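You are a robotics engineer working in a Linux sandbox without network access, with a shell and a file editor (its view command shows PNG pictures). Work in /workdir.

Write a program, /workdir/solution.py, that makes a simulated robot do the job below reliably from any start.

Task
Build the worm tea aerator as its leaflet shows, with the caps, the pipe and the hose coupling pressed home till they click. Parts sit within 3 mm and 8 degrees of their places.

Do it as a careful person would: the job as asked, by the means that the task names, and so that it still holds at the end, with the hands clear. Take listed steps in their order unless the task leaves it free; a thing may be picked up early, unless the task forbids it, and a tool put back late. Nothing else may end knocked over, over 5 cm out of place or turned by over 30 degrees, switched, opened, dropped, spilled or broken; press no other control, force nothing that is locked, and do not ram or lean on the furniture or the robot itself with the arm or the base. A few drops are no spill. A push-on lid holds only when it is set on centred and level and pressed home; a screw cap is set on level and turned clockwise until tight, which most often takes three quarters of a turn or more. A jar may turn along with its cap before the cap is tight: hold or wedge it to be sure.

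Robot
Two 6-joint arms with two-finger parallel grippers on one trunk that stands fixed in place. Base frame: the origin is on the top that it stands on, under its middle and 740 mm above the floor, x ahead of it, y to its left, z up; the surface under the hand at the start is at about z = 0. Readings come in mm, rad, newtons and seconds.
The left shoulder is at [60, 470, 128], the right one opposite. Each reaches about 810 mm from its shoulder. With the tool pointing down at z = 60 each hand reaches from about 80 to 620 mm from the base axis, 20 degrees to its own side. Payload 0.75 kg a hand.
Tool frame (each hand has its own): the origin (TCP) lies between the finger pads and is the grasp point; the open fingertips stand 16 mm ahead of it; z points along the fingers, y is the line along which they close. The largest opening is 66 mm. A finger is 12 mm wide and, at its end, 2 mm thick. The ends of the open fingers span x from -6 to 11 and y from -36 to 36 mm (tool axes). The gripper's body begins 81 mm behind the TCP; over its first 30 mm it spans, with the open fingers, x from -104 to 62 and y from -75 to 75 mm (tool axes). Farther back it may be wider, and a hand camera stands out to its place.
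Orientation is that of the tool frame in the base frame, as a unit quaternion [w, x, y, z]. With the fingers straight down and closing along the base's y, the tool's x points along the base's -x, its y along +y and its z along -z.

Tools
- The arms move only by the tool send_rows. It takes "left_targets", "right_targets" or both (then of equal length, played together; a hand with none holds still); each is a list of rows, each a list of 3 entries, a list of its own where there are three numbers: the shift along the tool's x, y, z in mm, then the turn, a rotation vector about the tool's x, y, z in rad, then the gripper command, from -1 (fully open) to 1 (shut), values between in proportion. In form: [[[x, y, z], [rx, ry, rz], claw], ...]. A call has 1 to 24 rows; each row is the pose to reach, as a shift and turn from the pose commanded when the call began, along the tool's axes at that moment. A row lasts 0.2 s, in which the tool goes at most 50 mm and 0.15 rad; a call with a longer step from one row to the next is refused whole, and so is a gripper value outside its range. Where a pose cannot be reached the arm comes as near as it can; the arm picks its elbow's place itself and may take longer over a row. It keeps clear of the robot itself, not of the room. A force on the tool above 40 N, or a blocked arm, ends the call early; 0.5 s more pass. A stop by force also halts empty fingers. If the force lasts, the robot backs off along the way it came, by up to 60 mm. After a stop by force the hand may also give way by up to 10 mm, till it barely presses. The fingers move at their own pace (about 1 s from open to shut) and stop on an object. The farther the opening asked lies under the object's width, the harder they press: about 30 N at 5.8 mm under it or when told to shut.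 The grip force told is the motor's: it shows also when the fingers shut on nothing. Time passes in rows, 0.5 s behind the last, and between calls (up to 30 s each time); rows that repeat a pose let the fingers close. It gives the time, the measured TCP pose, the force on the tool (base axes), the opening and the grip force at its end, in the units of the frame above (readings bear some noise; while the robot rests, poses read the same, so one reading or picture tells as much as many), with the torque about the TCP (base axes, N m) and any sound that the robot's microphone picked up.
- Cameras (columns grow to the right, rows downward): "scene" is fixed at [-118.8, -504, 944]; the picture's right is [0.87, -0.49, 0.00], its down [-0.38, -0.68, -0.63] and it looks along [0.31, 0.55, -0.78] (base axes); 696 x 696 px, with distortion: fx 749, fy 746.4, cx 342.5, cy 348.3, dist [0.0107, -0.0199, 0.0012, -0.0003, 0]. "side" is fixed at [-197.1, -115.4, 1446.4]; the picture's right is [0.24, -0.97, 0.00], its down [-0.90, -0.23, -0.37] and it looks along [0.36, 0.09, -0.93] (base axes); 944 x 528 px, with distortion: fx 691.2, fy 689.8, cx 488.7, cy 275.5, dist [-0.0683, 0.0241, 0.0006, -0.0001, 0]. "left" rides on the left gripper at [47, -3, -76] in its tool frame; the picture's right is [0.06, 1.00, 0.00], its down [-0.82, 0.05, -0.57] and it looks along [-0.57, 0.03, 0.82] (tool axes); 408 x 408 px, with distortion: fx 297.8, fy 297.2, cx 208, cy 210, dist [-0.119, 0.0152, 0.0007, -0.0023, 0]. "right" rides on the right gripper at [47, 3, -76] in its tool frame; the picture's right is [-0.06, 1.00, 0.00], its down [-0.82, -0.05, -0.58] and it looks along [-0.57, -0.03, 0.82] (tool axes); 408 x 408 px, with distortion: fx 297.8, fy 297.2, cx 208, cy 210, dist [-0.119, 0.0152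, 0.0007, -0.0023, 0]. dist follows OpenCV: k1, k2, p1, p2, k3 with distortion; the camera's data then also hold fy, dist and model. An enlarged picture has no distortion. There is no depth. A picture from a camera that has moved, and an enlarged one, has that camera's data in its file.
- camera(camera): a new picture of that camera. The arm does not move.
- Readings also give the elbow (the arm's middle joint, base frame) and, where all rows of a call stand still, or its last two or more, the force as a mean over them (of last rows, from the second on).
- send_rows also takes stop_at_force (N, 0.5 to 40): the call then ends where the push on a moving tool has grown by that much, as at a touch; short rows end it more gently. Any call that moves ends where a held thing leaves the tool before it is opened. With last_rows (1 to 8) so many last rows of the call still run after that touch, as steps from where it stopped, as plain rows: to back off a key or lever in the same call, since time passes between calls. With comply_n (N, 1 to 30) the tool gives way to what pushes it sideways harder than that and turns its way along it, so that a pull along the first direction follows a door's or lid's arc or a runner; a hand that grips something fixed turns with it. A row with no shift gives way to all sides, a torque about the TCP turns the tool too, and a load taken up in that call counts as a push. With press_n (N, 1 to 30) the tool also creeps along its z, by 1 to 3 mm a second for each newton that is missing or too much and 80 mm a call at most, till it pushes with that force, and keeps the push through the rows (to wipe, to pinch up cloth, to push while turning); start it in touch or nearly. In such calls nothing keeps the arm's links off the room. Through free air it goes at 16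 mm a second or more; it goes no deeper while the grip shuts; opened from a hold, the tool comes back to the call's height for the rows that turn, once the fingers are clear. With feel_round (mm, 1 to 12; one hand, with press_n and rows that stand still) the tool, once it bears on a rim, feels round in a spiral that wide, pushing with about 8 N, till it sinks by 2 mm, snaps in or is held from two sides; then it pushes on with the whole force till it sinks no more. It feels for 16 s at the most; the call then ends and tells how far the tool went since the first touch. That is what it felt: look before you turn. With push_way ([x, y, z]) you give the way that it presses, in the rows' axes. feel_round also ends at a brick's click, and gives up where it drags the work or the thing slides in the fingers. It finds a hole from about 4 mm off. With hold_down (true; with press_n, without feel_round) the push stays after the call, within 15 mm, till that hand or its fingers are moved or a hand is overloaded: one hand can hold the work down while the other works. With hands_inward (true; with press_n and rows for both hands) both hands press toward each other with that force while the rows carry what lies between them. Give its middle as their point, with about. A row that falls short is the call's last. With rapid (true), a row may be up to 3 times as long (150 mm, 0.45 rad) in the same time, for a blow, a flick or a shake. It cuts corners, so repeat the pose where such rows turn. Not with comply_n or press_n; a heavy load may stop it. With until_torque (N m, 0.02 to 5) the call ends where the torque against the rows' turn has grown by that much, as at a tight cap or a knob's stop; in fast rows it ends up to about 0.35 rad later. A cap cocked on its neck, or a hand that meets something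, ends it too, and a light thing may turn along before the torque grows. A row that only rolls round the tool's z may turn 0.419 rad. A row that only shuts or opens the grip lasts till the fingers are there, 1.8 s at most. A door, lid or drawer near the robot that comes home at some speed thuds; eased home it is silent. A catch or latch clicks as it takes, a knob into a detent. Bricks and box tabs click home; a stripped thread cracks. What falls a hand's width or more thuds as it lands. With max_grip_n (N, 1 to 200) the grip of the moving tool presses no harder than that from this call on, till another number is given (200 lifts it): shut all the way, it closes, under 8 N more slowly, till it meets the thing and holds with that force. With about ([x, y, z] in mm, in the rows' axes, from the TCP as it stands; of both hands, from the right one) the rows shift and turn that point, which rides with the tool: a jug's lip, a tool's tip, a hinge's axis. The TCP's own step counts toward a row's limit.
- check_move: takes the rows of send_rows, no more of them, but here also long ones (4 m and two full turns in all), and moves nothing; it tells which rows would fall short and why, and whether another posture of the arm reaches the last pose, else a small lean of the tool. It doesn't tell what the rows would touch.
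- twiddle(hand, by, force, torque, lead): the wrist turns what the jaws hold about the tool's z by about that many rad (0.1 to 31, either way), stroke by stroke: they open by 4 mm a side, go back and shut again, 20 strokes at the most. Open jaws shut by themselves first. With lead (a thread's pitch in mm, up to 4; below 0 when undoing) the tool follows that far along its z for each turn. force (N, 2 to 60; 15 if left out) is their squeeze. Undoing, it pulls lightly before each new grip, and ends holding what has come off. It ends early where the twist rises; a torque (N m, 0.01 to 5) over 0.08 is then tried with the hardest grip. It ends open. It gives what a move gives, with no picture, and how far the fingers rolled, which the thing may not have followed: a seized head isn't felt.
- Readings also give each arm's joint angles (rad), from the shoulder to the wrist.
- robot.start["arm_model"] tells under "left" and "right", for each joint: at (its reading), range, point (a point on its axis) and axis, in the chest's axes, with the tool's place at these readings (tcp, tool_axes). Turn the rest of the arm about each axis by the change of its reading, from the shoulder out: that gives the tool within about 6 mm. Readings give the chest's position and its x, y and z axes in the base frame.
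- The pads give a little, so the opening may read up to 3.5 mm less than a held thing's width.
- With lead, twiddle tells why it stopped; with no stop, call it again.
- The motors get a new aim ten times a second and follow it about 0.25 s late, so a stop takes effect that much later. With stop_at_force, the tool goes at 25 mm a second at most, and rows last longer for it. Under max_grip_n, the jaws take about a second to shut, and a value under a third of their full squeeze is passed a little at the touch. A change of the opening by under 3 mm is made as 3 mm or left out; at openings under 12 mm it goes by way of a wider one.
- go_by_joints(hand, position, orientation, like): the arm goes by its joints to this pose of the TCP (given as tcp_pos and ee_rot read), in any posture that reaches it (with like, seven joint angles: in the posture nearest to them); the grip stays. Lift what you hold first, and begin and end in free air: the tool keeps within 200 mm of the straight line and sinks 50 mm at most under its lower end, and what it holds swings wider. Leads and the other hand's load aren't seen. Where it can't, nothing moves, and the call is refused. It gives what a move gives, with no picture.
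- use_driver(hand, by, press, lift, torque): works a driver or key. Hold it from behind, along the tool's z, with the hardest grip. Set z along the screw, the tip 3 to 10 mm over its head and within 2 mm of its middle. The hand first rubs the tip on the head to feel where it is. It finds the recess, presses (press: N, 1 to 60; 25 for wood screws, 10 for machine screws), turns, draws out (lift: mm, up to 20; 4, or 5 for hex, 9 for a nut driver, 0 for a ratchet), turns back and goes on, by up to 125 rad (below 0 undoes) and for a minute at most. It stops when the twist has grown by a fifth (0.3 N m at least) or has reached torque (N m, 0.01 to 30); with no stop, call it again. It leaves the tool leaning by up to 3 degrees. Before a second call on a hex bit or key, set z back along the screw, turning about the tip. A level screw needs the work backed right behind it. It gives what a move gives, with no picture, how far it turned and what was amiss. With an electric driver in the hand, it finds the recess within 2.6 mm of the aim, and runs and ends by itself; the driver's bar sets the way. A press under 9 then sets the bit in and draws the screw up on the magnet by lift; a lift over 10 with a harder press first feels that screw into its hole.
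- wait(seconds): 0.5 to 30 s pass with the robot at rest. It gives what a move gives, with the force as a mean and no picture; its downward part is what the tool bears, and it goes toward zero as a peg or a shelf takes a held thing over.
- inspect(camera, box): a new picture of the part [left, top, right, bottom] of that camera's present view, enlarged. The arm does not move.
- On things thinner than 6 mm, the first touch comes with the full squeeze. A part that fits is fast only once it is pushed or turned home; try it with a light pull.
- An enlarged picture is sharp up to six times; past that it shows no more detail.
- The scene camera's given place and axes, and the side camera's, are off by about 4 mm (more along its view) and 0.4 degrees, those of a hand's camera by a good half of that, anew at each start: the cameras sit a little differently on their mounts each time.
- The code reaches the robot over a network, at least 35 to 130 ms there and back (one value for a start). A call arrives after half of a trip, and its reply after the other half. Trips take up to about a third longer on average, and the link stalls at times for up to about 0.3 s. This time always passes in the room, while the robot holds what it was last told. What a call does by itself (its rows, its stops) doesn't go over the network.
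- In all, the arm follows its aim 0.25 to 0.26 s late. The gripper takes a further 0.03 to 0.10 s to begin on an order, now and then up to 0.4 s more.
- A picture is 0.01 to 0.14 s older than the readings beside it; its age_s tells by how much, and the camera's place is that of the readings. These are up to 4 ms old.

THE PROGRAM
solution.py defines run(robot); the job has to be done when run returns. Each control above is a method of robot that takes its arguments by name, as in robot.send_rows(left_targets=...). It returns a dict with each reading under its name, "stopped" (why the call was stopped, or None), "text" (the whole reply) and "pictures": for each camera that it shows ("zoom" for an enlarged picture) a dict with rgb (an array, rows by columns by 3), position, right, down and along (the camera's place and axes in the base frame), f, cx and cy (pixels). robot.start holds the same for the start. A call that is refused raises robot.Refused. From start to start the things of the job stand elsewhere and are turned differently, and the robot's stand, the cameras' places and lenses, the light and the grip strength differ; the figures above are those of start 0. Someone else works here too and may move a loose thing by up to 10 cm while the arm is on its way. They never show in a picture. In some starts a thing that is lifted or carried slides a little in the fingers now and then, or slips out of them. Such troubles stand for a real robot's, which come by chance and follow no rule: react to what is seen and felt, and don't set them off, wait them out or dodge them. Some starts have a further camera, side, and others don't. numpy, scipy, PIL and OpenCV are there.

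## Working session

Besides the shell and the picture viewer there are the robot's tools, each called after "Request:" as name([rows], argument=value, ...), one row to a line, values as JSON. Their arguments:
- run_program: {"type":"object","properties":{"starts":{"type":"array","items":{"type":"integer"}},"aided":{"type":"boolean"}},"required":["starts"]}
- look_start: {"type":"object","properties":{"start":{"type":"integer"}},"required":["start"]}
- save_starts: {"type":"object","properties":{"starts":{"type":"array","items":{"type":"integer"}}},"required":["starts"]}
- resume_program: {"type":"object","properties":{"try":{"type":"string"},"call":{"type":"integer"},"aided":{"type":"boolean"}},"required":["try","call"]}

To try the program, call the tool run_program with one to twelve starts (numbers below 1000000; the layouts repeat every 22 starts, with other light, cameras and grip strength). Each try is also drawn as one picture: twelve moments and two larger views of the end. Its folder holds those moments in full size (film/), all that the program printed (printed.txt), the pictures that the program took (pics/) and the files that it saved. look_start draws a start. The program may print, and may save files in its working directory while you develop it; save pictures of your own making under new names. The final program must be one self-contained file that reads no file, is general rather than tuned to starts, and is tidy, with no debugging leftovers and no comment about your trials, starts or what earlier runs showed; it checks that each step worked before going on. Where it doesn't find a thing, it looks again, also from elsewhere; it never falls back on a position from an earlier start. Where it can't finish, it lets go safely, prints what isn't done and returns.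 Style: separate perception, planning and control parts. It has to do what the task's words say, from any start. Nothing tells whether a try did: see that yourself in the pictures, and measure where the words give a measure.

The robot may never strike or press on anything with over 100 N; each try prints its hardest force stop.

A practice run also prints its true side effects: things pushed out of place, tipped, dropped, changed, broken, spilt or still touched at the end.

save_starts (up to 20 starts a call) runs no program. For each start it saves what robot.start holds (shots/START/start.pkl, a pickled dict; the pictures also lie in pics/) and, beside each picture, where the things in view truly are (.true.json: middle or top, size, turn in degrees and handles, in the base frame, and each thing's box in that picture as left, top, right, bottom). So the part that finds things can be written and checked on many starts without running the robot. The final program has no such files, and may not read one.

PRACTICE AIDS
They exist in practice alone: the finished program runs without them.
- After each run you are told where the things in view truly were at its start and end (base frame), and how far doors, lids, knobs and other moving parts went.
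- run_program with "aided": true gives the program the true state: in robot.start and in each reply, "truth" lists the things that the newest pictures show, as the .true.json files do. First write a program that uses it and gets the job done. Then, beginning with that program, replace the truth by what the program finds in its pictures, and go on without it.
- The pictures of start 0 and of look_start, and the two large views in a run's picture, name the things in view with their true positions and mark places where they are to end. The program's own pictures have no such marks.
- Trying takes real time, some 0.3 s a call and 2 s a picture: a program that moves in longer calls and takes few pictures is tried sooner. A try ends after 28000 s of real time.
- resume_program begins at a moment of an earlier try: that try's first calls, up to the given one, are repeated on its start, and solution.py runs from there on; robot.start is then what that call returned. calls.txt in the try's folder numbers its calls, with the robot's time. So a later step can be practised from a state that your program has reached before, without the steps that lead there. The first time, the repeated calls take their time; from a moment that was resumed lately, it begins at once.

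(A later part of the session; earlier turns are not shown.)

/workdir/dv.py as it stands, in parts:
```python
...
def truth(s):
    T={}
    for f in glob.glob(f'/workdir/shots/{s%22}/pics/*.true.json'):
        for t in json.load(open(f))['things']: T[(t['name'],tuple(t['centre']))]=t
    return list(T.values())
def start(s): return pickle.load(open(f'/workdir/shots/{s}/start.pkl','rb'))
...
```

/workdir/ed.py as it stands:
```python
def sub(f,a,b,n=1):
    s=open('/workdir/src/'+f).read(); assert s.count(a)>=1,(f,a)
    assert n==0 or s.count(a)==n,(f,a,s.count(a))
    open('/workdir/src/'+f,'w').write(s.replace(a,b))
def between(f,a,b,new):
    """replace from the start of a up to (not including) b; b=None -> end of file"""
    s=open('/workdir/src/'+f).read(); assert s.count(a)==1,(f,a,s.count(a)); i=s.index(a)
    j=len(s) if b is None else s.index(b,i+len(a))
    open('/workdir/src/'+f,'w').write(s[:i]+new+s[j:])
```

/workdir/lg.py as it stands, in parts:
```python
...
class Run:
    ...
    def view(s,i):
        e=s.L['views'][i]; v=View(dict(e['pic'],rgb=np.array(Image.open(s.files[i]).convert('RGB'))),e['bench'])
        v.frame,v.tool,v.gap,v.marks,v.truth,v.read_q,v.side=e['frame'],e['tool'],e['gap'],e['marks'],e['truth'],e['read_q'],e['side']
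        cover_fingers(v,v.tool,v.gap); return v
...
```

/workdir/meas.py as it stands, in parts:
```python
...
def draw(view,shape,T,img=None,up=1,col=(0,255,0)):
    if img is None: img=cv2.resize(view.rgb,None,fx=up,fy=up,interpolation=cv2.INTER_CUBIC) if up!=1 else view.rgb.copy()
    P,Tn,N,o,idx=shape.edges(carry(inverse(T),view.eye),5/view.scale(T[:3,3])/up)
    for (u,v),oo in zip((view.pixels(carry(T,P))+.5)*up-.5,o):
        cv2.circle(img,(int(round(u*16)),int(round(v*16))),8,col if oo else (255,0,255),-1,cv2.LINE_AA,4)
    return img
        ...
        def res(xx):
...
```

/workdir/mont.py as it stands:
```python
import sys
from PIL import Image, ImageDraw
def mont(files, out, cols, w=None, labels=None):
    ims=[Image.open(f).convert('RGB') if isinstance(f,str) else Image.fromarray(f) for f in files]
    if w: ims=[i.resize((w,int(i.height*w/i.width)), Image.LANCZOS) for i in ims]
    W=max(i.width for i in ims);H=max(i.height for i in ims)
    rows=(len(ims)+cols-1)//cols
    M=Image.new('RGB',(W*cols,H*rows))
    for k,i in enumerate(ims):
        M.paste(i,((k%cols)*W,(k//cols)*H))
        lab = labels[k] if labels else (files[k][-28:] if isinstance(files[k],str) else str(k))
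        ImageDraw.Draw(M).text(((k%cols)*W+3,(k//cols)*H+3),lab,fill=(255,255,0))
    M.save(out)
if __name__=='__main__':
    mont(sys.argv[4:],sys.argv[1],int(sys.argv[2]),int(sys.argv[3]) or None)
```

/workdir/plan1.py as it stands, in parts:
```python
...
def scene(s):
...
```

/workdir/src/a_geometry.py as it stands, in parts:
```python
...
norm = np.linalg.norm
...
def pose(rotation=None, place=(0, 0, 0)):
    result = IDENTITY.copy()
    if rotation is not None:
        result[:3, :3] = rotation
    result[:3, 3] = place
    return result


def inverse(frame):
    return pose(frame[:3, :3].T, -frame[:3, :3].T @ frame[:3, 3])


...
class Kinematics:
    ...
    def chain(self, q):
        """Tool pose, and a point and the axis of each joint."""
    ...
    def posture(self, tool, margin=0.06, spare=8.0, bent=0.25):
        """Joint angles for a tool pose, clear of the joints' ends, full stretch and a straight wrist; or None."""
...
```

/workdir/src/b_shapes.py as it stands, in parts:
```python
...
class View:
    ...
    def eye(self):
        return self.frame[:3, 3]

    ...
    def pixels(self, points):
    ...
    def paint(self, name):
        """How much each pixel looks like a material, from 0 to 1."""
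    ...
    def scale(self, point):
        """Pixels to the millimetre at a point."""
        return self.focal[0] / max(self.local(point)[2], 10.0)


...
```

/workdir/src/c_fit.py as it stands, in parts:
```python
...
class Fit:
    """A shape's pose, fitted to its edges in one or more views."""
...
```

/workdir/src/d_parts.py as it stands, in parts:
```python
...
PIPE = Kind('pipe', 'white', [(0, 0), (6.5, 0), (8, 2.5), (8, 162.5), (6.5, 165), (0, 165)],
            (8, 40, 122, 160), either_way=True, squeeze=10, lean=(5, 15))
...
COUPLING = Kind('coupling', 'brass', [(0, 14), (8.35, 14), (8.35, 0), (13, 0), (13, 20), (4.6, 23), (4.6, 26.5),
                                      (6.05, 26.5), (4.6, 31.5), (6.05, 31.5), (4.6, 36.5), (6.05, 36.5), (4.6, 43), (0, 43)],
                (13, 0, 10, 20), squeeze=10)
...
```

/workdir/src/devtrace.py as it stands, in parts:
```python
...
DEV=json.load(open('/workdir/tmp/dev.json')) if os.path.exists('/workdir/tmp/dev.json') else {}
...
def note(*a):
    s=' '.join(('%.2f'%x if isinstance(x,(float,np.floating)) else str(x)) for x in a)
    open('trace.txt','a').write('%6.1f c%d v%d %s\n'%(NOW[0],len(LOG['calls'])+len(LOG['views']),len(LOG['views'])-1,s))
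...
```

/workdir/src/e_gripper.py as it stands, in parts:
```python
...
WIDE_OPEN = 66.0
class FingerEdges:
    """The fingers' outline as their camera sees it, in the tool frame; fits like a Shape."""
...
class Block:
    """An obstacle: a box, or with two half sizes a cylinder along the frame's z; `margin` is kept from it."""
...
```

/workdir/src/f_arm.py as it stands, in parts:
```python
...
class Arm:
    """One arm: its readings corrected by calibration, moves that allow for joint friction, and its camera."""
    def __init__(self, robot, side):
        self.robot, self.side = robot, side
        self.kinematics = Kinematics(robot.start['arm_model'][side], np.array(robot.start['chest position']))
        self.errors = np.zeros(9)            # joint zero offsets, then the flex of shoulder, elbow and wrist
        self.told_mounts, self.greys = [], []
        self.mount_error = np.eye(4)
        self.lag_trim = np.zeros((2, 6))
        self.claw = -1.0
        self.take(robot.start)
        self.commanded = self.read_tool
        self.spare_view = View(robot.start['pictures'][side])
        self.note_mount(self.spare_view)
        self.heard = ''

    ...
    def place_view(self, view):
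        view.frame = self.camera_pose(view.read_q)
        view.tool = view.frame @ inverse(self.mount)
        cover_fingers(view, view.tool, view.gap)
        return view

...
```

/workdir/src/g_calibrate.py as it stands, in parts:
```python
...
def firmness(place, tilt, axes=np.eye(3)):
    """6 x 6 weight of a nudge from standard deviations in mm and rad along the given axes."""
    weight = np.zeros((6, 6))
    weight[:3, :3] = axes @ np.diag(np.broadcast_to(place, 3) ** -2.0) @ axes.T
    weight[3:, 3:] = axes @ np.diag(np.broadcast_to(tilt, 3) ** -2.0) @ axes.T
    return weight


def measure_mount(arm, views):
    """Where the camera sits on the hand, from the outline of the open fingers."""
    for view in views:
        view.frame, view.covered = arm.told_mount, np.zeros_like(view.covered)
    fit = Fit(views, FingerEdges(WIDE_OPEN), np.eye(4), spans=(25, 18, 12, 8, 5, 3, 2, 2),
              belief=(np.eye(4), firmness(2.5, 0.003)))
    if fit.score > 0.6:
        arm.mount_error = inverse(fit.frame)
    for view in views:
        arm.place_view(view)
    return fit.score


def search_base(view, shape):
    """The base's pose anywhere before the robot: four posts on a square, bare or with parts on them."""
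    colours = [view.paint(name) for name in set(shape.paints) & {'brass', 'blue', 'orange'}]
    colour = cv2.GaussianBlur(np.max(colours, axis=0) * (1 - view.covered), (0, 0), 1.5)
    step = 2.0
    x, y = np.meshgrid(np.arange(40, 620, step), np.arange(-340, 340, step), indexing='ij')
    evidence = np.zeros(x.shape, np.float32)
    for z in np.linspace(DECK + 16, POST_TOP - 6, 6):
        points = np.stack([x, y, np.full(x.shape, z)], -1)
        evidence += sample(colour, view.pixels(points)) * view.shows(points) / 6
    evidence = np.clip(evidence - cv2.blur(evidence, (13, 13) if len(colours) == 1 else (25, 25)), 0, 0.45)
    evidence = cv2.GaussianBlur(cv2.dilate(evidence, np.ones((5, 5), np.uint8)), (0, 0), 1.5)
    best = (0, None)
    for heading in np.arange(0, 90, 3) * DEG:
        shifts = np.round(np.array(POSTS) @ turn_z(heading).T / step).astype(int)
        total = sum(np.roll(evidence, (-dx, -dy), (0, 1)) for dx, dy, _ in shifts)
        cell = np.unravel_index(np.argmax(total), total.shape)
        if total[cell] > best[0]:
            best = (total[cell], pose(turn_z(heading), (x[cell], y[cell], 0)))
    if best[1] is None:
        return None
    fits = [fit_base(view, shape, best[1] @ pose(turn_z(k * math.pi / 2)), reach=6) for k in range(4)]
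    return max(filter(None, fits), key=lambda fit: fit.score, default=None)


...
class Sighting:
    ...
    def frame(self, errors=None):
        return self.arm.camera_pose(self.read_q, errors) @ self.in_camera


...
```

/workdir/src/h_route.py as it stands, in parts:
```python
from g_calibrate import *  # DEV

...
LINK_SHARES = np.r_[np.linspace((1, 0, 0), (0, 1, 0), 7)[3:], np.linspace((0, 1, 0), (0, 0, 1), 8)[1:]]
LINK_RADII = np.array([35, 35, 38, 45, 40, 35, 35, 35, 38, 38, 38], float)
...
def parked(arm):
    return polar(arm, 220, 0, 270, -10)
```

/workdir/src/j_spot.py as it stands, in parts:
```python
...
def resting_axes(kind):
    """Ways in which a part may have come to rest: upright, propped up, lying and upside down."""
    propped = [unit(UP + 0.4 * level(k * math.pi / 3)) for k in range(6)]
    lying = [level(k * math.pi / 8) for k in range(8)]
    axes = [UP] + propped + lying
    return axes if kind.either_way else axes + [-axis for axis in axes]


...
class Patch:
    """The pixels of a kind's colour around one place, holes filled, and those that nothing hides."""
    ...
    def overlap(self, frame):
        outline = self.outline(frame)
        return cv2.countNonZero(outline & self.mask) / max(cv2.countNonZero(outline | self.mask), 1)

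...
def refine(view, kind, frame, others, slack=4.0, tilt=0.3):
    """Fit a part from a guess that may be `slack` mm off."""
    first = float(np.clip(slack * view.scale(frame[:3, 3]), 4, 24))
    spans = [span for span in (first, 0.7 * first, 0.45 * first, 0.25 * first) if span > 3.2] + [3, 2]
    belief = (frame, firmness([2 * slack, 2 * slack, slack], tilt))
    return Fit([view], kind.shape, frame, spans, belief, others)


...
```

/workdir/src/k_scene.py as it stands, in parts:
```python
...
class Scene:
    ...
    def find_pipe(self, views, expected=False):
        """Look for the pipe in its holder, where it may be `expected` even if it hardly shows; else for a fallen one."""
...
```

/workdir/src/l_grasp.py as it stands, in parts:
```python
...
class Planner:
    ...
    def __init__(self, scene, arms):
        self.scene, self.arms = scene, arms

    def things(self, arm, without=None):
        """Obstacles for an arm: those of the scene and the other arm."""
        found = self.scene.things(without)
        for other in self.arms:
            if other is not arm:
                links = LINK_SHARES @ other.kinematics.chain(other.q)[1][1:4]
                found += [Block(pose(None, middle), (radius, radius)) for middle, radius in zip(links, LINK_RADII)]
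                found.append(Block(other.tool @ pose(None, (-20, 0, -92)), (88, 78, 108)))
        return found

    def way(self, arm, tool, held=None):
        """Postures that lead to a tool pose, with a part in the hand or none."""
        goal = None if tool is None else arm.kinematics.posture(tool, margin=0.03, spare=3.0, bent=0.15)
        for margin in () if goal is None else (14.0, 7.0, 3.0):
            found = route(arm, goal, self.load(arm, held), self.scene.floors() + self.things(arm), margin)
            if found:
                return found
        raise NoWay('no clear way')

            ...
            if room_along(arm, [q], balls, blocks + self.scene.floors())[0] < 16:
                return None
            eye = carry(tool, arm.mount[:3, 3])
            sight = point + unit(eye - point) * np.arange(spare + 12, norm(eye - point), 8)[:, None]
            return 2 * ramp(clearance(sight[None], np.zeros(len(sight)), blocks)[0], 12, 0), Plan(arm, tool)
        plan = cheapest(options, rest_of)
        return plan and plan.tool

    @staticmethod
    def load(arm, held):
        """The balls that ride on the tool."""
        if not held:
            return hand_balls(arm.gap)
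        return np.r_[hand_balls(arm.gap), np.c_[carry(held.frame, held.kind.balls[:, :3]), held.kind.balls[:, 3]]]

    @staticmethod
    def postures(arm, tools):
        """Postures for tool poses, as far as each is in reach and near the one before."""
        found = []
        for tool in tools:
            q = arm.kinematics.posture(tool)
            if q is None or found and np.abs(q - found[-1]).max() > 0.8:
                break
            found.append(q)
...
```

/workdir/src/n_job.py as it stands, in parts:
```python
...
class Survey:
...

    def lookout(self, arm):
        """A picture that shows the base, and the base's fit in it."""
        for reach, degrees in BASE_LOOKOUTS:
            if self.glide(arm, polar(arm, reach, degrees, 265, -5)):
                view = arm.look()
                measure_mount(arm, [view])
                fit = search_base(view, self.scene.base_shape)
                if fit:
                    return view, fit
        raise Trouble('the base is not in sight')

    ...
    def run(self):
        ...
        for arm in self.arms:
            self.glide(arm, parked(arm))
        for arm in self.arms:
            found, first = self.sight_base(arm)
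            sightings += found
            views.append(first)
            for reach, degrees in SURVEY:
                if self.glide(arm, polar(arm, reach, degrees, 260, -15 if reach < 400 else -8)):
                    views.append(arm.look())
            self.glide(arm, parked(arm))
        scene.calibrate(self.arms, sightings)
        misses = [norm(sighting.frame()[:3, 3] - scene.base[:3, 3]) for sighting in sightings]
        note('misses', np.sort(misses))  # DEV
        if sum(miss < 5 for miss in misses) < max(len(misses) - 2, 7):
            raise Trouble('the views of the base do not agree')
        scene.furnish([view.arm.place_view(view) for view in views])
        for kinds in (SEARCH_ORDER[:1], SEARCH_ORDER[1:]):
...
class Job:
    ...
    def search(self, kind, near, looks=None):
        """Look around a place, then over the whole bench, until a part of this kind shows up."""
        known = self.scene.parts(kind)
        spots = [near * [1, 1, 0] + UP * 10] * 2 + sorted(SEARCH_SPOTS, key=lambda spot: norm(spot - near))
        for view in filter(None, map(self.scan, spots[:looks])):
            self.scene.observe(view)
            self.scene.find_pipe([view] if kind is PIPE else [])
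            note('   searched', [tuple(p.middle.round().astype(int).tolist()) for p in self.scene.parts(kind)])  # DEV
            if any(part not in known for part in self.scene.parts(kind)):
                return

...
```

View /workdir/tmp/m.png

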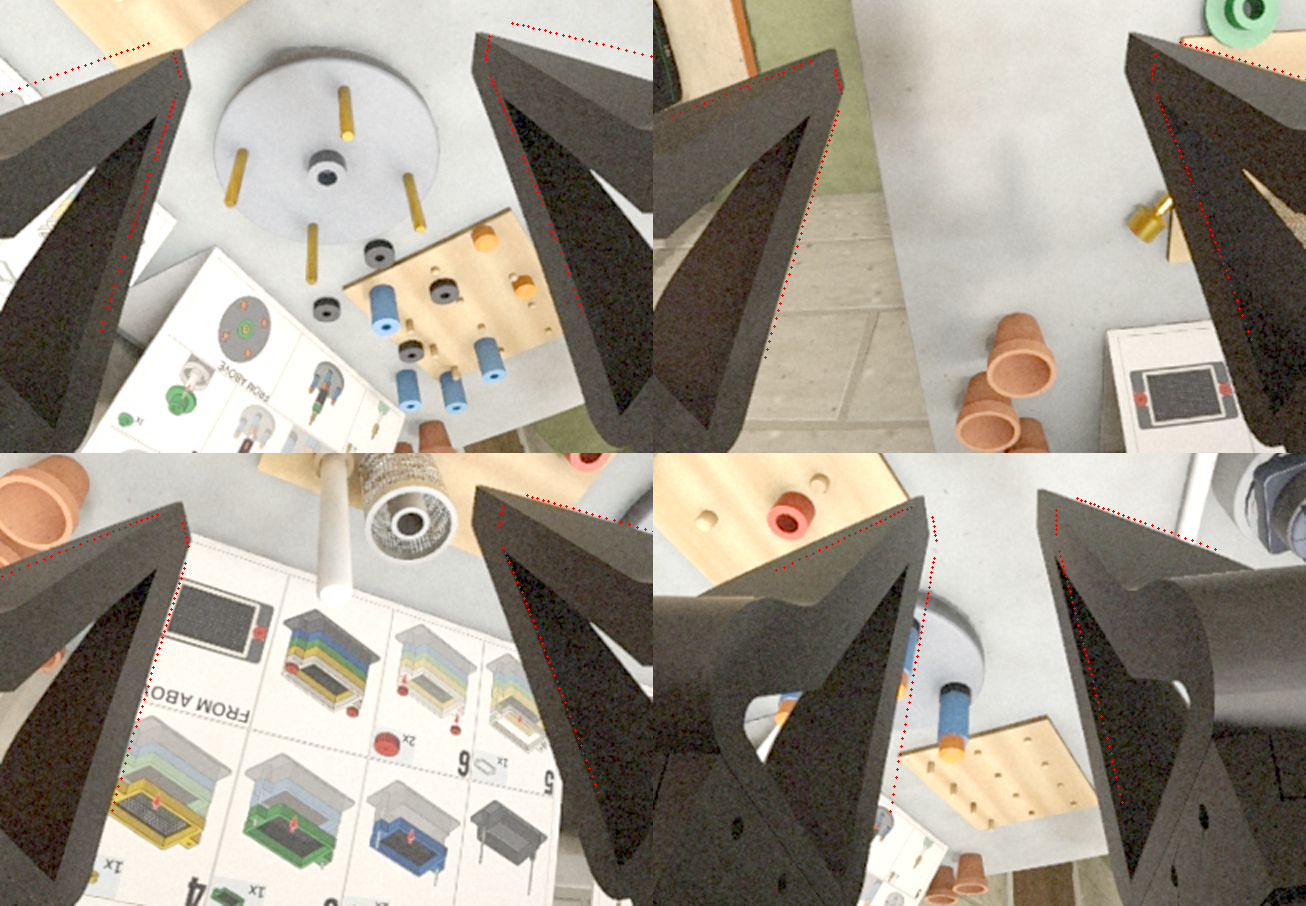

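```bash
cd /workdir && cat > tmp/m1.py <<'E'
import sys; sys.path.insert(0,'/workdir')
from lg import *
from multiprocessing import Pool
def one(d):
    R=Run(os.path.basename(d)); res=[]
    if 'arms' not in R.L: return res
    for side in ('left','right'):
        idx=[i for i,e in enumerate(R.L['views'][:27]) if e['side']==side and e['gap']>65 and e['pic'].get('dist') is not None and abs(e['pic']['f']-298)<30]
        told=R.L['arms'][side][2]; V=[R.view(i) for i in idx]
        for v in V: v.frame,v.covered=told,np.zeros_like(v.covered)
        def fit(vs,starts):
            fs=[Fit(vs,FingerEdges(WIDE_OPEN),pose(None,s),spans=sp,belief=(np.eye(4),firmness(2.5,0.003))) for s,sp in starts]
            return max(fs,key=lambda f:f.score)
        sp=(25,18,12,8,5,3,2,2); s2=(12,8,5,3,2,2)
        multi=[((0,0,0),sp)]+[(s,s2) for s in itertools.product((-2.5,2.5),repeat=3)]
        ref=fit(V,multi); t=time.process_time(); m1=fit(V[:1],multi); t=time.process_time()-t; old=fit(V[:1],multi[:1])
        worst=max(norm(fit([v],multi).frame[:3,3]-ref.frame[:3,3]) for v in V)
        res.append('%s %s n%d ref %s %.2f | old %.1f %.2f | multi %.1f %.2f worst %.1f t%.2f'%(os.path.basename(d),side[0],len(V),-ref.frame[:3,3].round(1),ref.score,norm(old.frame[:3,3]-ref.frame[:3,3]),old.score,norm(m1.frame[:3,3]-ref.frame[:3,3]),m1.score,worst,t))
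    return res
import time
ds=[d for d in sorted(glob.glob('/workdir/runs/01[2-5]_start*')) if os.path.exists(d+'/log.pkl')]
with Pool(4) as p:
    for r in p.map(one,ds): print('\n'.join(r))
E
nproc; python3 tmp/m1.py
```

```text
2
012_start0 l n8 ref [ 2.3  0.6 -3.8] 0.97 | old 0.1 0.94 | multi 0.1 0.94 worst 0.1 t0.09
012_start0 r n9 ref [-0.1  0.2  0.5] 0.95 | old 0.0 0.95 | multi 0.0 0.95 worst 0.1 t0.11
012_start1 l n8 ref [ 2.3  1.1 -3.3] 0.95 | old 0.0 0.94 | multi 0.0 0.94 worst 0.1 t0.11
012_start1 r n9 ref [ 4.4 -3.2 -1.1] 0.96 | old 0.1 0.97 | multi 0.1 0.97 worst 0.2 t0.09
012_start3 l n8 ref [-1.6 -1.7 -2.9] 0.96 | old 0.0 0.96 | multi 0.0 0.96 worst 0.1 t0.18
012_start3 r n7 ref [-1.3  1.  -2.7] 0.97 | old 0.1 0.94 | multi 0.1 0.94 worst 0.1 t0.10
012_start4 l n8 ref [0.9 1.3 1.5] 0.97 | old 0.1 0.94 | multi 0.1 0.94 worst 0.1 t0.09
012_start4 r n7 ref [-3.1  0.4  0.4] 0.97 | old 0.0 0.95 | multi 0.0 0.95 worst 0.1 t0.09
013_start0 l n9 ref [ 2.3  0.6 -3.7] 0.95 | old 0.1 0.94 | multi 0.1 0.94 worst 0.1 t0.11
013_start0 r n8 ref [-0.2  0.4  0.2] 0.95 | old 0.0 0.95 | multi 0.0 0.95 worst 0.1 t0.09
013_start10 l n8 ref [-0.   0.1 -2.9] 0.96 | old 0.1 0.92 | multi 0.1 0.92 worst 0.1 t0.11
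013_start10 r n7 ref [-2.1 -0.8 -3.1] 0.95 | old 0.0 0.93 | multi 0.0 0.93 worst 0.1 t0.10
013_start2 l n8 ref [-3.7  3.   3.3] 0.96 | old 0.0 0.95 | multi 0.0 0.95 worst 0.2 t0.10
013_start2 r n7 ref [1.8 0.4 2.1] 0.97 | old 0.0 0.96 | multi 0.0 0.96 worst 0.1 t0.09
013_start8 l n9 ref [-2.7  2.  -1.3] 0.95 | old 0.0 0.96 | multi 0.0 0.96 worst 0.1 t0.09
013_start8 r n8 ref [-1.1  0.7  0.8] 0.98 | old 0.0 0.96 | multi 0.0 0.96 worst 0.1 t0.10
015_start0 l n9 ref [ 2.4  0.6 -3.7] 0.95 | old 0.1 0.94 | multi 0.1 0.94 worst 0.1 t0.09
015_start0 r n8 ref [-0.1  0.2  0.5] 0.95 | old 0.0 0.95 | multi 0.0 0.95 worst 0.1 t0.10
015_start14 l n9 ref [-1.4 -0.1  0.5] 0.98 | old 0.0 0.95 | multi 0.0 0.95 worst 0.1 t0.09
015_start14 r n8 ref [ 6.4  1.6 -8.1] 0.97 | old 12.0 0.72 | multi 10.9 0.73 worst 10.9 t0.17
015_start16 l n8 ref [ 1.1 -1.2 -0.6] 0.98 | old 0.0 0.96 | multi 0.1 0.96 worst 0.1 t0.10
015_start16 r n9 ref [0.8 3.2 0.8] 0.96 | old 0.0 0.96 | multi 0.0 0.96 worst 0.1 t0.09
015_start2 l n8 ref [-3.8  3.1  3.3] 0.97 | old 0.0 0.96 | multi 0.1 0.96 worst 0.3 t0.10
015_start2 r n7 ref [1.8 0.5 1.9] 0.97 | old 0.0 0.96 | multi 0.0 0.97 worst 0.1 t0.09
015_start3 l n8 ref [-1.5 -1.7 -2.8] 0.96 | old 0.0 0.95 | multi 0.0 0.95 worst 0.1 t0.09
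015_start3 r n7 ref [-1.3  1.1 -2.8] 0.97 | old 0.1 0.94 | multi 0.1 0.94 worst 0.1 t0.09
015_start8 l n9 ref [-2.6  2.  -1.2] 0.96 | old 0.0 0.97 | multi 0.0 0.97 worst 0.1 t0.09
015_start8 r n8 ref [-1.   0.6  1. ] 0.98 | old 0.0 0.96 | multi 0.0 0.96 worst 0.1 t0.09
```

```bash
cd /workdir && cat ed.py && cat > tmp/e1.py <<'E'
import sys; sys.path.insert(0,'/workdir')
from ed import *
between('g_calibrate','def measure_mount','def search_base','''def measure_mount(arm, view):
    """Where the camera sits on the hand, from the outline of the open fingers. Returns whether that shows well."""
    view.frame, view.covered = arm.told_mount, np.zeros_like(view.covered)
    guesses = [pose(None, view.frame[:3, :3] @ shift) for shift in itertools.product((-3, 3), (-3, 3), (-12, -6, 0, 6, 12))]
    fits = [Fit([view], FingerEdges(WIDE_OPEN), guess, (18, 12, 8, 5, 3, 2, 2), (np.eye(4), firmness(5.0, 0.003)))
            for guess in guesses]
    fit = max(fits, key=lambda fit: fit.score)
    if fit.score > arm.mount_score:
        arm.mount_error, arm.mount_score = inverse(fit.frame), fit.score
    arm.place_view(view)
    return arm.mount_score > 0.85


''')
sub('f_arm','self.mount_error = np.eye(4)','self.mount_error, self.mount_score = np.eye(4), 0.6')
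E
sed -n 1,30p ed.py >/dev/null; python3 tmp/e1.py; grep -n "def measure_mount" -A14 src/g_calibrate.py | head -20; sed -n 1,30p dv.py
```

```text
def sub(f,a,b,n=1):
    s=open('/workdir/src/'+f).read(); assert s.count(a)>=1,(f,a)
    assert n==0 or s.count(a)==n,(f,a,s.count(a))
    open('/workdir/src/'+f,'w').write(s.replace(a,b))
def between(f,a,b,new):
    """replace from the start of a up to (not including) b; b=None -> end of file"""
    s=open('/workdir/src/'+f).read(); assert s.count(a)==1,(f,a,s.count(a)); i=s.index(a)
    j=len(s) if b is None else s.index(b,i+len(a))
    open('/workdir/src/'+f,'w').write(s[:i]+new+s[j:])
12:def measure_mount(arm, views):
13-    """Where the camera sits on the hand, from the outline of the open fingers."""
14-    for view in views:
15-        view.frame, view.covered = arm.told_mount, np.zeros_like(view.covered)
16-    fit = Fit(views, FingerEdges(WIDE_OPEN), np.eye(4), spans=(25, 18, 12, 8, 5, 3, 2, 2),
17-              belief=(np.eye(4), firmness(2.5, 0.003)))
18-    if fit.score > 0.6:
19-        arm.mount_error = inverse(fit.frame)
20-    for view in views:
21-        arm.place_view(view)
22-    return fit.score
23-
24-
25-def search_base(view, shape):
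26-    """The base's pose anywhere before the robot: four posts on a square, bare or with parts on them."""
"""dev helpers"""
import sys,glob,json,pickle,os
import numpy as np, cv2
from PIL import Image
np.set_printoptions(precision=2,suppress=True,linewidth=170)
def loadpic(f):
    f=f[:-4] if f.endswith('.png') else f
    d=json.load(open(f+'.json')); d['rgb']=np.array(Image.open(f+'.png').convert('RGB')); return d
def truth(s):
    T={}
    for f in glob.glob(f'/workdir/shots/{s%22}/pics/*.true.json'):
        for t in json.load(open(f))['things']: T[(t['name'],tuple(t['centre']))]=t
    return list(T.values())
def start(s): return pickle.load(open(f'/workdir/shots/{s}/start.pkl','rb'))
from mont import mont
def survey(run):
    """views of a survey run, placed by its calibration"""
    sys.path.insert(0,'/workdir/src')
    import h_route as H
    L=pickle.load(open(glob.glob(f'/workdir/runs/{run}/log.pkl')[0],'rb'))
    class R: start=L['start']
    arms={}
    for s in('left','right'):
        a=arms[s]=H.Arm(R,s); a.errors,a.mount_error,a.told_mount=L['arms'][s]
    out=[]; W={s:np.median([H.usual_grey(e['pic']['rgb']) for e in L['log'] if e['side']==s and e['tag'] in('find','survey')],axis=0) for s in arms}
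    for e in L['log']:
        v=H.View(e['pic'],W[e['side']]); v.read_q,v.gap,v.tag,v.side,v.truth,v.arm=e['read_q'],e['gap'],e['tag'],e['side'],e['truth'],arms[e['side']]
        out.append(arms[e['side']].place_view(v))
    c=f'/workdir/runs/{run}/recal.pkl'
    if not os.path.exists(c):Traceback (most recent call last):
  File "/workdir/tmp/e1.py", line 3, in <module>
    between('g_calibrate','def measure_mount','def search_base','''def measure_mount(arm, view):
    ~~~~~~~^^^^^^^^^^^^^^^^^^^^^^^^^^^^^^^^^^^^^^^^^^^^^^^^^^^^^^^^^^^^^^^^^^^^^^^^^^^^^^^^^^^^^
        """Where the camera sits on the hand, from the outline of the open fingers. Returns whether that shows well."""
        ^^^^^^^^^^^^^^^^^^^^^^^^^^^^^^^^^^^^^^^^^^^^^^^^^^^^^^^^^^^^^^^^^^^^^^^^^^^^^^^^^^^^^^^^^^^^^^^^^^^^^^^^^^^^^^^
    ...<10 lines>...
    
    
    ''')
    ^^^^
  File "/workdir/ed.py", line 7, in between
    s=open('/workdir/src/'+f).read(); assert s.count(a)==1,(f,a,s.count(a)); i=s.index(a)
      ~~~~^^^^^^^^^^^^^^^^^^^
FileNotFoundError: [Errno 2] No such file or directory: '/workdir/src/g_calibrate'
```

```bash
cd /workdir && cat > ed.py <<'E'
def path(f): return '/workdir/src/'+f+('' if f.endswith('.py') else '.py')
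def sub(f,a,b,n=1):
    s=open(path(f)).read(); assert s.count(a)>=1,(f,a)
    assert n==0 or s.count(a)==n,(f,a,s.count(a))
    open(path(f),'w').write(s.replace(a,b))
def between(f,a,b,new):
    """replace from the start of a up to (not including) b; b=None -> end of file"""
    s=open(path(f)).read(); assert s.count(a)==1,(f,a,s.count(a)); i=s.index(a)
    j=len(s) if b is None else s.index(b,i+len(a))
    open(path(f),'w').write(s[:i]+new+s[j:])
E
cat > tmp/e1.py <<'E'
import sys; sys.path.insert(0,'/workdir')
from ed import *
between('g_calibrate','def measure_mount','def search_base','''def measure_mount(arm, view):
    """Where the camera sits on the hand, from the outline of the open fingers; the clearest picture counts."""
    view.frame, view.covered = arm.told_mount, np.zeros_like(view.covered)
    guesses = [pose(None, view.frame[:3, :3] @ shift) for shift in itertools.product((-3, 3), (-3, 3), (-12, -6, 0, 6, 12))]
    fits = [Fit([view], FingerEdges(WIDE_OPEN), guess, (18, 12, 8, 5, 3, 2, 2), (np.eye(4), firmness(5.0, 0.003)))
            for guess in guesses]
    fit = max(fits, key=lambda fit: fit.score)
    note('mount', fit.score, fit.frame[:3, 3])  # DEV
    if fit.score > arm.mount_score:
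        arm.mount_error, arm.mount_score = inverse(fit.frame), fit.score
    arm.place_view(view)


''')
sub('f_arm','self.mount_error = np.eye(4)','self.mount_error, self.mount_score = np.eye(4), 0.6')
sub('n_job','''    def lookout(self, arm):''','''    @staticmethod
    def look(arm):
        view = arm.look()
        if arm.mount_score < 0.88:
            measure_mount(arm, view)
        return view

    def lookout(self, arm):''')
sub('n_job','''                view = arm.look()
                measure_mount(arm, [view])
''','''                view = self.look(arm)
''')
sub('n_job','views.append(arm.look())','views.append(self.look(arm))')
sub('n_job','''            self.scene.find_pipe([view] if kind is PIPE else [])
''','''            if kind is PIPE:
                self.scene.find_pipe([view])
''')
between('l_grasp','''        self.scene, self.arms = scene, arms

    def things''','    def way(','''        self.scene, self.arms = scene, arms
        self.parked_arms = {}
        for arm in arms:
            links = LINK_SHARES @ arm.kinematics.chain(arm.kinematics.posture(parked(arm)))[1][1:4]
            self.parked_arms[arm] = [Block(pose(None, middle), (radius, radius)) for middle, radius in zip(links, LINK_RADII)]
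            self.parked_arms[arm].append(Block(parked(arm) @ pose(None, (-20, 0, -92)), (88, 78, 108)))

    def things(self, arm, without=None):
        """Obstacles for an arm: those of the scene, and the other arm, which is parked while this one works."""
        return self.scene.things(without) + self.parked_arms[self.arms[arm is self.arms[0]]]

''')
E
python3 tmp/e1.py; cat > tmp/m2.py <<'E'
import sys; sys.path.insert(0,'/workdir')
from lg import *
import g_calibrate
for d in sorted(glob.glob('/workdir/shots/*'),key=lambda d:int(d.split('/')[-1])):
    class R: start=pickle.load(open(d+'/start.pkl','rb'))
    o=[]
    for s in('left','right'):
        a=Arm(R,s); v=a.spare_view; v.read_q=a.read_q; v.gap=66; g_calibrate.note=lambda *a:0
        measure_mount(a,v); o.append('%.2f %s'%(a.mount_score,(a.mount_error[:3,3]@a.told_mount[:3,:3]).round(1)))
    print(d.split('/')[-1],*o,end=' || ')
E
python3 tmp/m2.py; echo; tail -22 runs/015_start0/trace.txt | cut -c1-330
```

```text
0 0.94 [ 0.9  0.1 -4.1] 0.93 [ 1.  -0.2  0.2] || 1 0.95 [ 1.4  0.1 -4.1] 0.97 [-3.2 -2.  -2.7] || 2 0.94 [2.8 1.3 4.7] 0.96 [-0.4 -2.7  0.5] || 3 0.95 [-1.7  2.9 -1.2] 0.93 [ 2.4  2.8 -2. ] || 4 0.86 [ 1.2 -1.4  0.8] 0.96 [1.8 2.5 2.2] || 5 0.93 [ 1.1  0.3 -1. ] 0.97 [-2.1 -0.  -4.3] || 6 0.94 [-1.  -0.3 -4.4] 0.95 [ 1.   0.4 -5.3] || 7 0.94 [-2.3 -1.4 -5.2] 0.94 [-1.5  0.9  2. ] || 8 0.95 [1.9 3.3 0.6] 0.97 [1.2 1.2 1.8] || 9 0.95 [-0.7  4.5  3.6] 0.95 [ 2.8 -1.3  3.4] || 10 0.96 [ 0.3  1.5 -2.3] 0.96 [-0.6  3.2 -1.7] || 11 0.94 [-2.1 -0.2  4.1] 0.95 [-2.9 -1.6  0.6] || 12 0.94 [-3.  -1.7 -1.4] 0.94 [2.2 0.5 1.5] || 13 0.92 [-0.1  0.   1.5] 0.95 [-1.   1.1  0.4] || 14 0.94 [-0.2  0.7  1.1] 0.95 [-0.2  0.  -9.7] || 15 0.89 [ 1.1 -0.7  3.2] 0.96 [-1.8  2.4  5.4] || 16 0.95 [-0.9 -0.4 -1. ] 0.96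 [ 3.5 -0.5  0.6] || 17 0.95 [ 1.5 -0.4  3.9] 0.93 [ 0.2 -1.2  0.5] || 18 0.93 [ 2.1 -2.8  1.1] 0.95 [ 1.7 -3.   1. ] || 19 0.95 [-0.1 -0.6 -0.7] 0.95 [0.5 0.3 3.5] || 
 854.3 c444 v116    check_move every row is in reach
 854.3 c444 v116    check_move every row is in reach
 854.3 c444 v116    check_move every row is in reach
 854.3 c444 v116    check_move every row is in reach
 854.3 c444 v116    check_move every row is in reach
 854.3 c444 v116    check_move every row is in reach
 854.3 c444 v116 take coupling [ 214.21 -339.46   12.9 ] [-0.73 -0.69  0.02] right lean -90.00 cost 2.62 staging
 862.5 c446 v117    check_move every row is in reach
 862.5 c446 v117    check_move every row is in reach
 862.5 c446 v117    check_move every row is in reach
 862.5 c446 v117    check_move every row is in reach
 862.5 c446 v117    check_move every row is in reach
 862.5 c446 v117    check_move every row is in reach
 862.5 c446 v117    check_move every row is in reach
 868.6 c448 v118    follow 0.79 0.82 164 [0.5  0.   0.33]
 868.6 c448 v118    near look [0.5  0.   0.95] 0.26 lean -90.00
 873.8 c450 v118    grasp miss [0.9  0.58 1.93]
 875.4 c451 v118    grasp miss [0.87 0.69 1.92]
 878.0 c453 v118    gap 25.10 squeeze 28.40
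 880.9 c454 v118    [right send_rows] stopped in row 10 (right hand): the held thing left the tool; the commanded pose is now the measured one
 880.9 c454 v118 TROUBLE Slip stopped in row 10 (right hand): the held thing left the tool; the commanded pose is now the measured one
 889.9 c459 v119 END cpu 74 real 874
```

```bash
cd /workdir && grep -h "   pipe " runs/015_start14/trace.txt | awk '{print $5,$6}' | sort -rn | head -8 | tr '\n' ';'; echo; for s in 0 2 3 8 14 16; do grep -h -m1 "   pipe " runs/015_start$s/trace.txt | cut -c1-100; done; grep -h survey runs/015_start2/trace.txt | cut -c1-700; tail -5 runs/015_start2/trace.txt | cut -c1-200;  python3 - <<'E'
from dv import *
for t in truth(2):
    if 'coup' in t['name'] or 'hose' in t['name']: print(t)
E
cat build.py
```

```text
0.65 241;0.60 63;0.51 24;0.50 9;0.48 81;0.47 81;0.47 79;0.46 67;
  93.3 c61 v25    pipe 0.69 178 [-0.01  0.04  0.09 -0.18  0.23  0.01]
 100.3 c65 v27    pipe 0.80 328 [-0.09 -0.42 -0.02 -0.08  0.19 -0.02]
 101.2 c66 v27    pipe 0.82 139 [-0.21 -0.27 -0.01  0.74 -0.09  0.02]
  95.4 c62 v25    pipe 0.71 225 [ 1.28 -0.59 -0.89 -0.33  0.23 -0.08]
  89.8 c59 v24    pipe 0.65 241 [ 0.42 -0.88  0.04  0.49  0.05  0.  ]
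  96.2 c63 v26    pipe 0.77 270 [0.07 0.3  0.08 0.51 0.2  0.03]
 100.3 c65 v27 survey basket(349,-204,49;0;0.9) stone(404,227,32;0;1.5) stone(352,239,32;1;1.2) gasket(323,185,15;3;1.7) gasket(455,200,6;3;1.3) gasket(439,113,6;2;1.4) cap(227,255,17;2;1.9) cap(276,312,17;1;1.8) cap(173,144,9;177;1.8) stone(325,316,32;0;1.9) cap(271,393,9;1;1.4) gasket(323,397,6;2;1.7) stone(434,379,23;0;1.6) collar(284,-286,20;5;1.9) lid(213,-332,16;12;1.5) pipe(385,-389,91;0;0.0)
 868.0 c450 v120    down 0.00 [0.29 0.65 0.63] force [3.7 5.  2.5]
 874.8 c454 v121    base 0.59 386 [ 0.21 -0.17  0.61 -0.03 -0.05  0.33]
 874.8 c454 v121    check 0.77 0.83 134 [-0.46  0.34 -0.13 -0.03  0.16  0.02]
 874.8 c454 v121 done lid False -0.13
 878.7 c456 v122 END cpu 70 real 872
"""build.py [final]: concatenates src/?_*.py into solution.py"""
import sys,glob,re
final='final' in sys.argv
out=[]
for f in sorted(glob.glob('/workdir/src/?_*.py')):
    L=[l for l in open(f).read().split('\n') if not (l.endswith('# DEV') and (final or l.startswith('from ')))]
    out.append('\n'.join(L).strip('\n'))
s='\n\n\n'.join(out)+'\n'
if not final: s="import os\nfor _v in ('OMP_NUM_THREADS','OPENBLAS_NUM_THREADS'): os.environ[_v]='1'\n"+open('/workdir/src/devtrace.py').read()+'\n'+s
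open('/workdir/solution.py','w').write(s); compile(s,'solution.py','exec'); print(len(s.split('\n')),'lines')
```

```bash
cd /workdir && cat > tmp/c1.py <<'E'
import sys; sys.path.insert(0,'/workdir')
from lg import *
R=Run('015_start2')
for i,e in enumerate(R.L['views']):
    for m in e['marks']:
        if m[0]=='coupling': print(i,m[1][:3,3],m[1][:3,2],np.array(m[2:]))
E
python3 tmp/c1.py; python3 lg.py 015_start2 r14 r21 r22 r23 r24 r25 r26 r27
```

```text
24 [ 401.46 -462.07   21.72] [ 0.01 -0.06  1.  ] [0.51 0.73 0.87 1.  ]
25 [ 400.12 -459.32   24.39] [-0.18  0.16  0.97] [0.49 0.75 0.86 1.  ]
27 [ 405.1  -468.4    11.73] [ 0.41 -0.86 -0.3 ] [0.55 0.66 0.87 1.  ]
76 [272.02 311.95  33.55] [-0.63 -0.11  0.77] [0.26 0.56 0.54 0.93]
81 [270.59 317.79  33.28] [-0.24  0.21  0.95] [0.23 0.51 0.49 1.  ]
99 [ 398.87 -464.66   24.39] [-0.17 -0.55  0.82] [0.53 0.56 0.81 1.  ]
```

View /workdir/tmp/m.png

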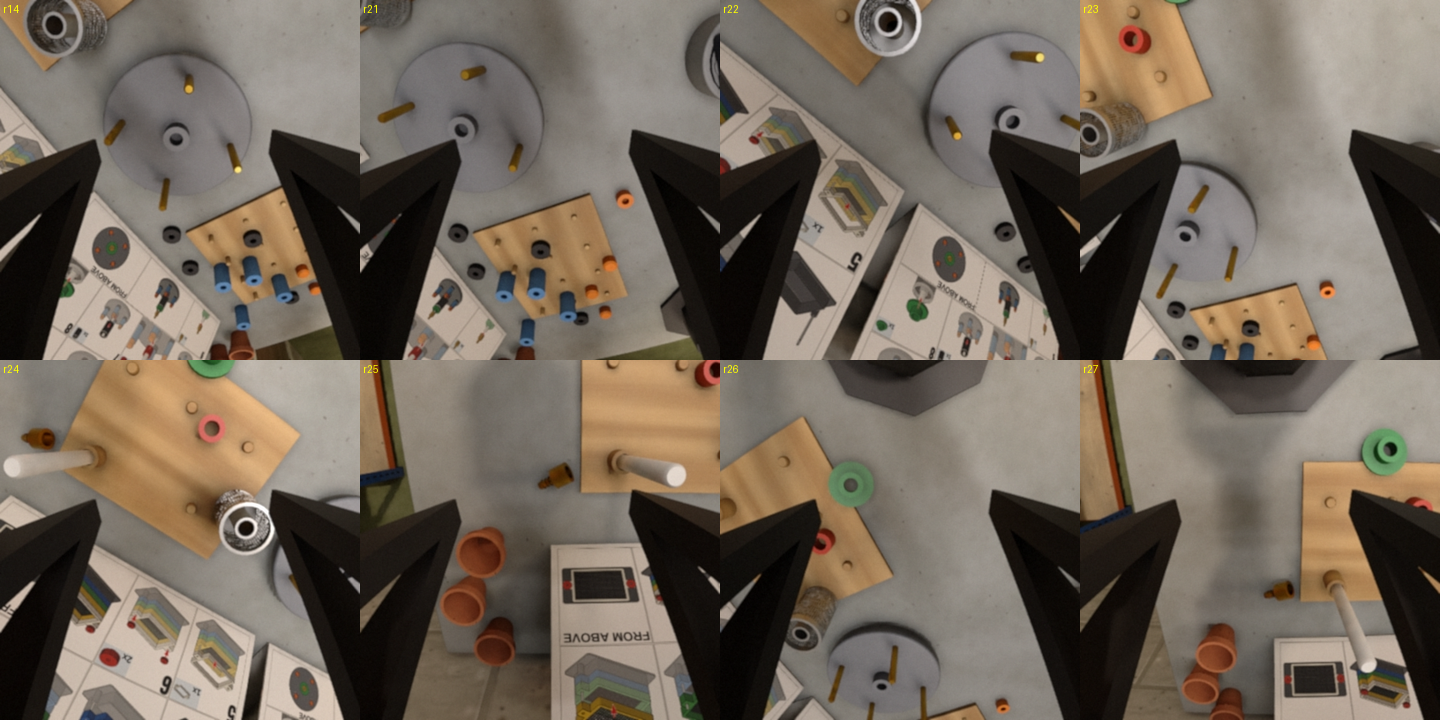

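```bash
cd /workdir && cat > tmp/c2.py <<'E'
import sys; sys.path.insert(0,'/workdir')
from lg import *
R=Run('015_start2'); out=[];out2=[]
P=np.array([405,-468,12.])
for i in (24,25,27,99):
    v=R.view(i); c=v.pixels(P).astype(int); s=int(32*v.scale(P)); x0,y0=max(c[0]-s,0),max(c[1]-s,0)
    cut=lambda im: cv2.resize(im[y0:y0+2*s,x0:x0+2*s],(300,300),interpolation=cv2.INTER_NEAREST)
    out.append(cut(np.clip(v.tone*1.6,0,255).astype(np.uint8))); out2.append(cut(np.repeat((v.paint('brass')*255).astype(np.uint8)[...,None],3,2)))
    t=v.tone[y0:y0+2*s,x0:x0+2*s].reshape(-1,3); L=np.log(t+4); a,b=L[:,0]-L[:,1],L[:,2]-L[:,1]; k=(b<-0.55)&(t.max(1)<110)
    print(i,np.percentile(a[k],[5,25,50,75,95]),np.percentile(b[k],[5,25,50,75,95]),np.percentile(t.max(1)[k],[5,50,95]))
cv2.imwrite('tmp/m.png',np.concatenate([np.concatenate(out,1),np.concatenate(out2,1)])[...,::-1])
E
python3 tmp/c2.py
```

```text
24 [0.33 0.49 0.58 0.7  0.9 ] [-1.99 -1.82 -1.63 -1.2  -0.7 ] [55.26 86.72 99.64]
25 [0.3  0.42 0.5  0.57 0.65] [-1.87 -1.71 -1.47 -1.11 -0.66] [36.24 75.57 90.22]
27 [0.32 0.44 0.53 0.59 0.7 ] [-1.97 -1.69 -1.42 -1.05 -0.64] [29.31 77.53 90.82]
99 [0.35 0.48 0.55 0.61 0.98] [-1.93 -1.67 -1.44 -0.99 -0.67] [25.67 75.67 88.53]
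```

View /workdir/tmp/m.png

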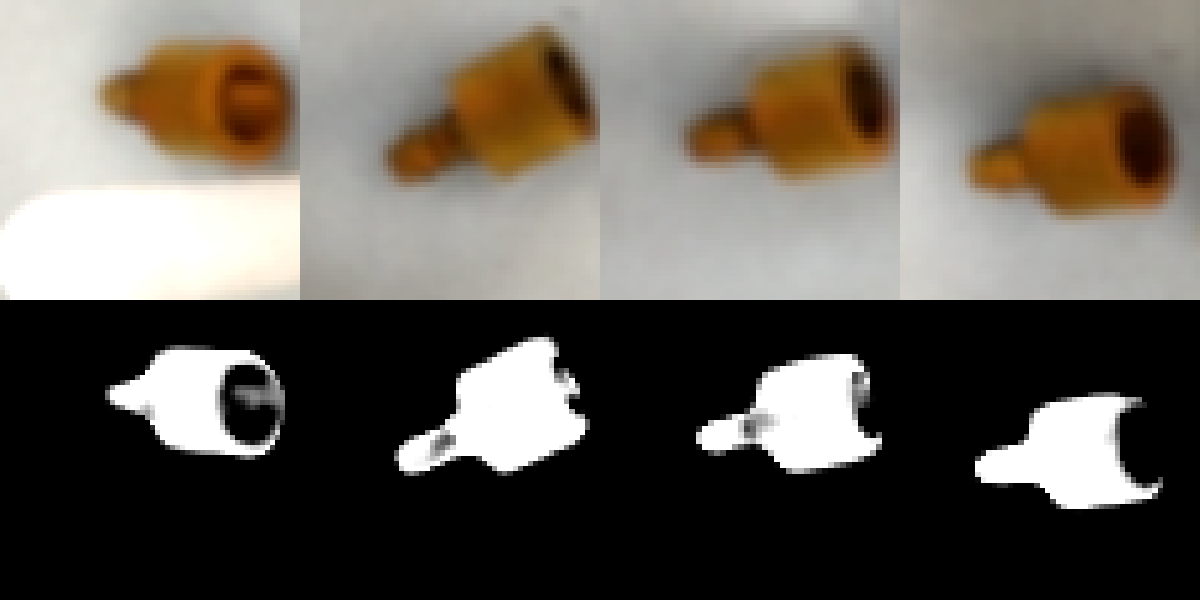

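```bash
cd /workdir && cat > tmp/c3.py <<'E'
import sys; sys.path.insert(0,'/workdir')
from lg import *
R=Run('015_start2'); out=[];out2=[]
P=np.array([405,-468,13.])
for i in (24,25,27,99):
    v=R.view(i); c=v.pixels(P).astype(int); s=int(32*v.scale(P)); x0,y0=max(c[0]-s,0),max(c[1]-s,0)
    patch=Patch(v,COUPLING,c,2*COUPLING.size*v.scale(P),v.covered>.5)
    res=[]
    for ax in resting_axes(COUPLING):
        g=patch.guess(ax,0); f=refine(v,COUPLING,g,[]); res.append((patch.overlap(g),f.score,patch.overlap(f.frame),f.count,f.support,ax,f))
    res.sort(key=lambda r:-r[0])
    for r in res[:7]: print(i,'%.2f -> %.2f %.2f n%d s%.0f'%r[:5],r[5],r[6].frame[:3,2],r[6].frame[:3,3])
    f=max(res,key=lambda r:r[1]+.5*r[2])[6]
    up=300/(2*s); im=cv2.resize(np.clip(v.tone*1.6,0,255).astype(np.uint8),None,fx=up,fy=up,interpolation=cv2.INTER_CUBIC); draw(v,COUPLING.shape,f.frame,im,up)
    out.append(im[int(y0*up):int(y0*up)+300,int(x0*up):int(x0*up)+300])
cv2.imwrite('tmp/m.png',np.concatenate(out,1)[...,::-1])
E
python3 tmp/c3.py
```

```text
24 0.80 -> 0.39 0.75 n78 s31 [-0.19  0.32  0.93] [-0.05  0.14  0.99] [ 386.31 -456.32   24.84]
24 0.76 -> 0.34 0.71 n56 s20 [ 0.19 -0.32 -0.93] [ 0.1  -0.18 -0.98] [ 383.46 -451.23   20.99]
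24 0.75 -> 0.51 0.72 n75 s40 [0. 0. 1.] [ 0.03 -0.06  1.  ] [ 388.31 -460.9    21.41]
24 0.69 -> 0.35 0.73 n78 s28 [0.19 0.32 0.93] [0.07 0.29 0.95] [ 387.39 -456.34   24.97]
24 0.67 -> 0.37 0.69 n54 s21 [-0.19 -0.32 -0.93] [ 0.04 -0.17 -0.99] [ 383.52 -450.8    20.91]
24 0.67 -> 0.29 0.73 n78 s23 [-0.37  0.    0.93] [-0.27  0.09  0.96] [ 385.2  -456.79   24.27]
24 0.66 -> 0.25 0.66 n61 s16 [-0. -0. -1.] [ 0.02 -0.02 -1.  ] [ 382.82 -449.18   20.98]
25 0.72 -> 0.48 0.72 n68 s34 [ 0.38 -0.92 -0.  ] [ 0.38 -0.91  0.16] [ 398.76 -462.12   11.9 ]
25 0.72 -> 0.51 0.75 n73 s38 [-0.19  0.32  0.93] [-0.17  0.15  0.97] [ 393.69 -453.38   24.32]
25 0.71 -> 0.48 0.70 n75 s37 [ 0.19 -0.32  0.93] [ 0.14 -0.53  0.84] [ 395.83 -458.43   24.18]
25 0.70 -> 0.47 0.71 n52 s26 [ 0.19 -0.32 -0.93] [ 0.19 -0.14 -0.97] [ 395.43 -457.1    21.06]
25 0.69 -> 0.30 0.72 n74 s23 [-0.19 -0.32  0.93] [-0.07 -0.27  0.96] [ 394.99 -456.77   24.74]
25 0.68 -> 0.40 0.69 n53 s22 [-0.19  0.32 -0.93] [-0.1   0.28 -0.95] [ 393.15 -451.93   21.04]
25 0.67 -> 0.40 0.70 n53 s22 [ 0.19  0.32 -0.93] [ 0.04  0.29 -0.96] [ 393.27 -452.37   21.02]
27 0.69 -> 0.48 0.71 n66 s33 [-0.37  0.    0.93] [-0.48 -0.01  0.88] [ 389.31 -458.4    24.59]
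27 0.66 -> 0.34 0.68 n42 s15 [ 0.37 -0.   -0.93] [ 0.39  0.03 -0.92] [ 386.83 -456.05   21.46]
27 0.65 -> 0.52 0.66 n82 s44 [ 0.38 -0.92 -0.  ] [ 0.36 -0.89 -0.29] [ 397.04 -463.74   11.68]
27 0.64 -> 0.33 0.62 n71 s25 [-0.19 -0.32  0.93] [-0.16 -0.42  0.9 ] [ 390.97 -460.28   24.43]
27 0.64 -> 0.38 0.62 n50 s20 [ 0.19  0.32 -0.93] [ 0.25  0.4  -0.88] [ 386.84 -451.42   22.07]
27 0.63 -> 0.40 0.67 n64 s27 [-0. -1. -0.] [ 0.09 -0.98  0.2 ] [ 396.37 -463.93   12.77]
27 0.61 -> 0.37 0.69 n69 s27 [-0.19  0.32  0.93] [-0.37  0.14  0.92] [ 391.23 -454.8    24.61]
99 0.63 -> 0.33 0.63 n71 s24 [-0.37  0.    0.93] [-0.41 -0.04  0.91] [ 398.74 -465.56   24.36]
99 0.60 -> 0.32 0.59 n49 s17 [ 0.37 -0.   -0.93] [ 0.46 -0.03 -0.89] [ 399.54 -463.76   21.67]
99 0.59 -> 0.53 0.56 n73 s40 [-0.19 -0.32  0.93] [-0.17 -0.55  0.82] [ 398.87 -464.66   24.39]
99 0.59 -> 0.38 0.56 n71 s28 [-0.19  0.32  0.93] [-0.16  0.38  0.91] [ 398.28 -460.29   24.35]
99 0.57 -> 0.48 0.55 n93 s46 [ 0.38 -0.92 -0.  ] [ 0.35 -0.93 -0.11] [ 405.58 -469.99   12.68]
99 0.55 -> 0.27 0.49 n72 s20 [0. 0. 1.] [ 0.07 -0.18  0.98] [ 402.09 -462.87   20.95]
99 0.55 -> 0.32 0.56 n48 s16 [ 0.19 -0.32 -0.93] [ 0.29 -0.36 -0.89] [ 395.47 -464.99   21.52]
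```

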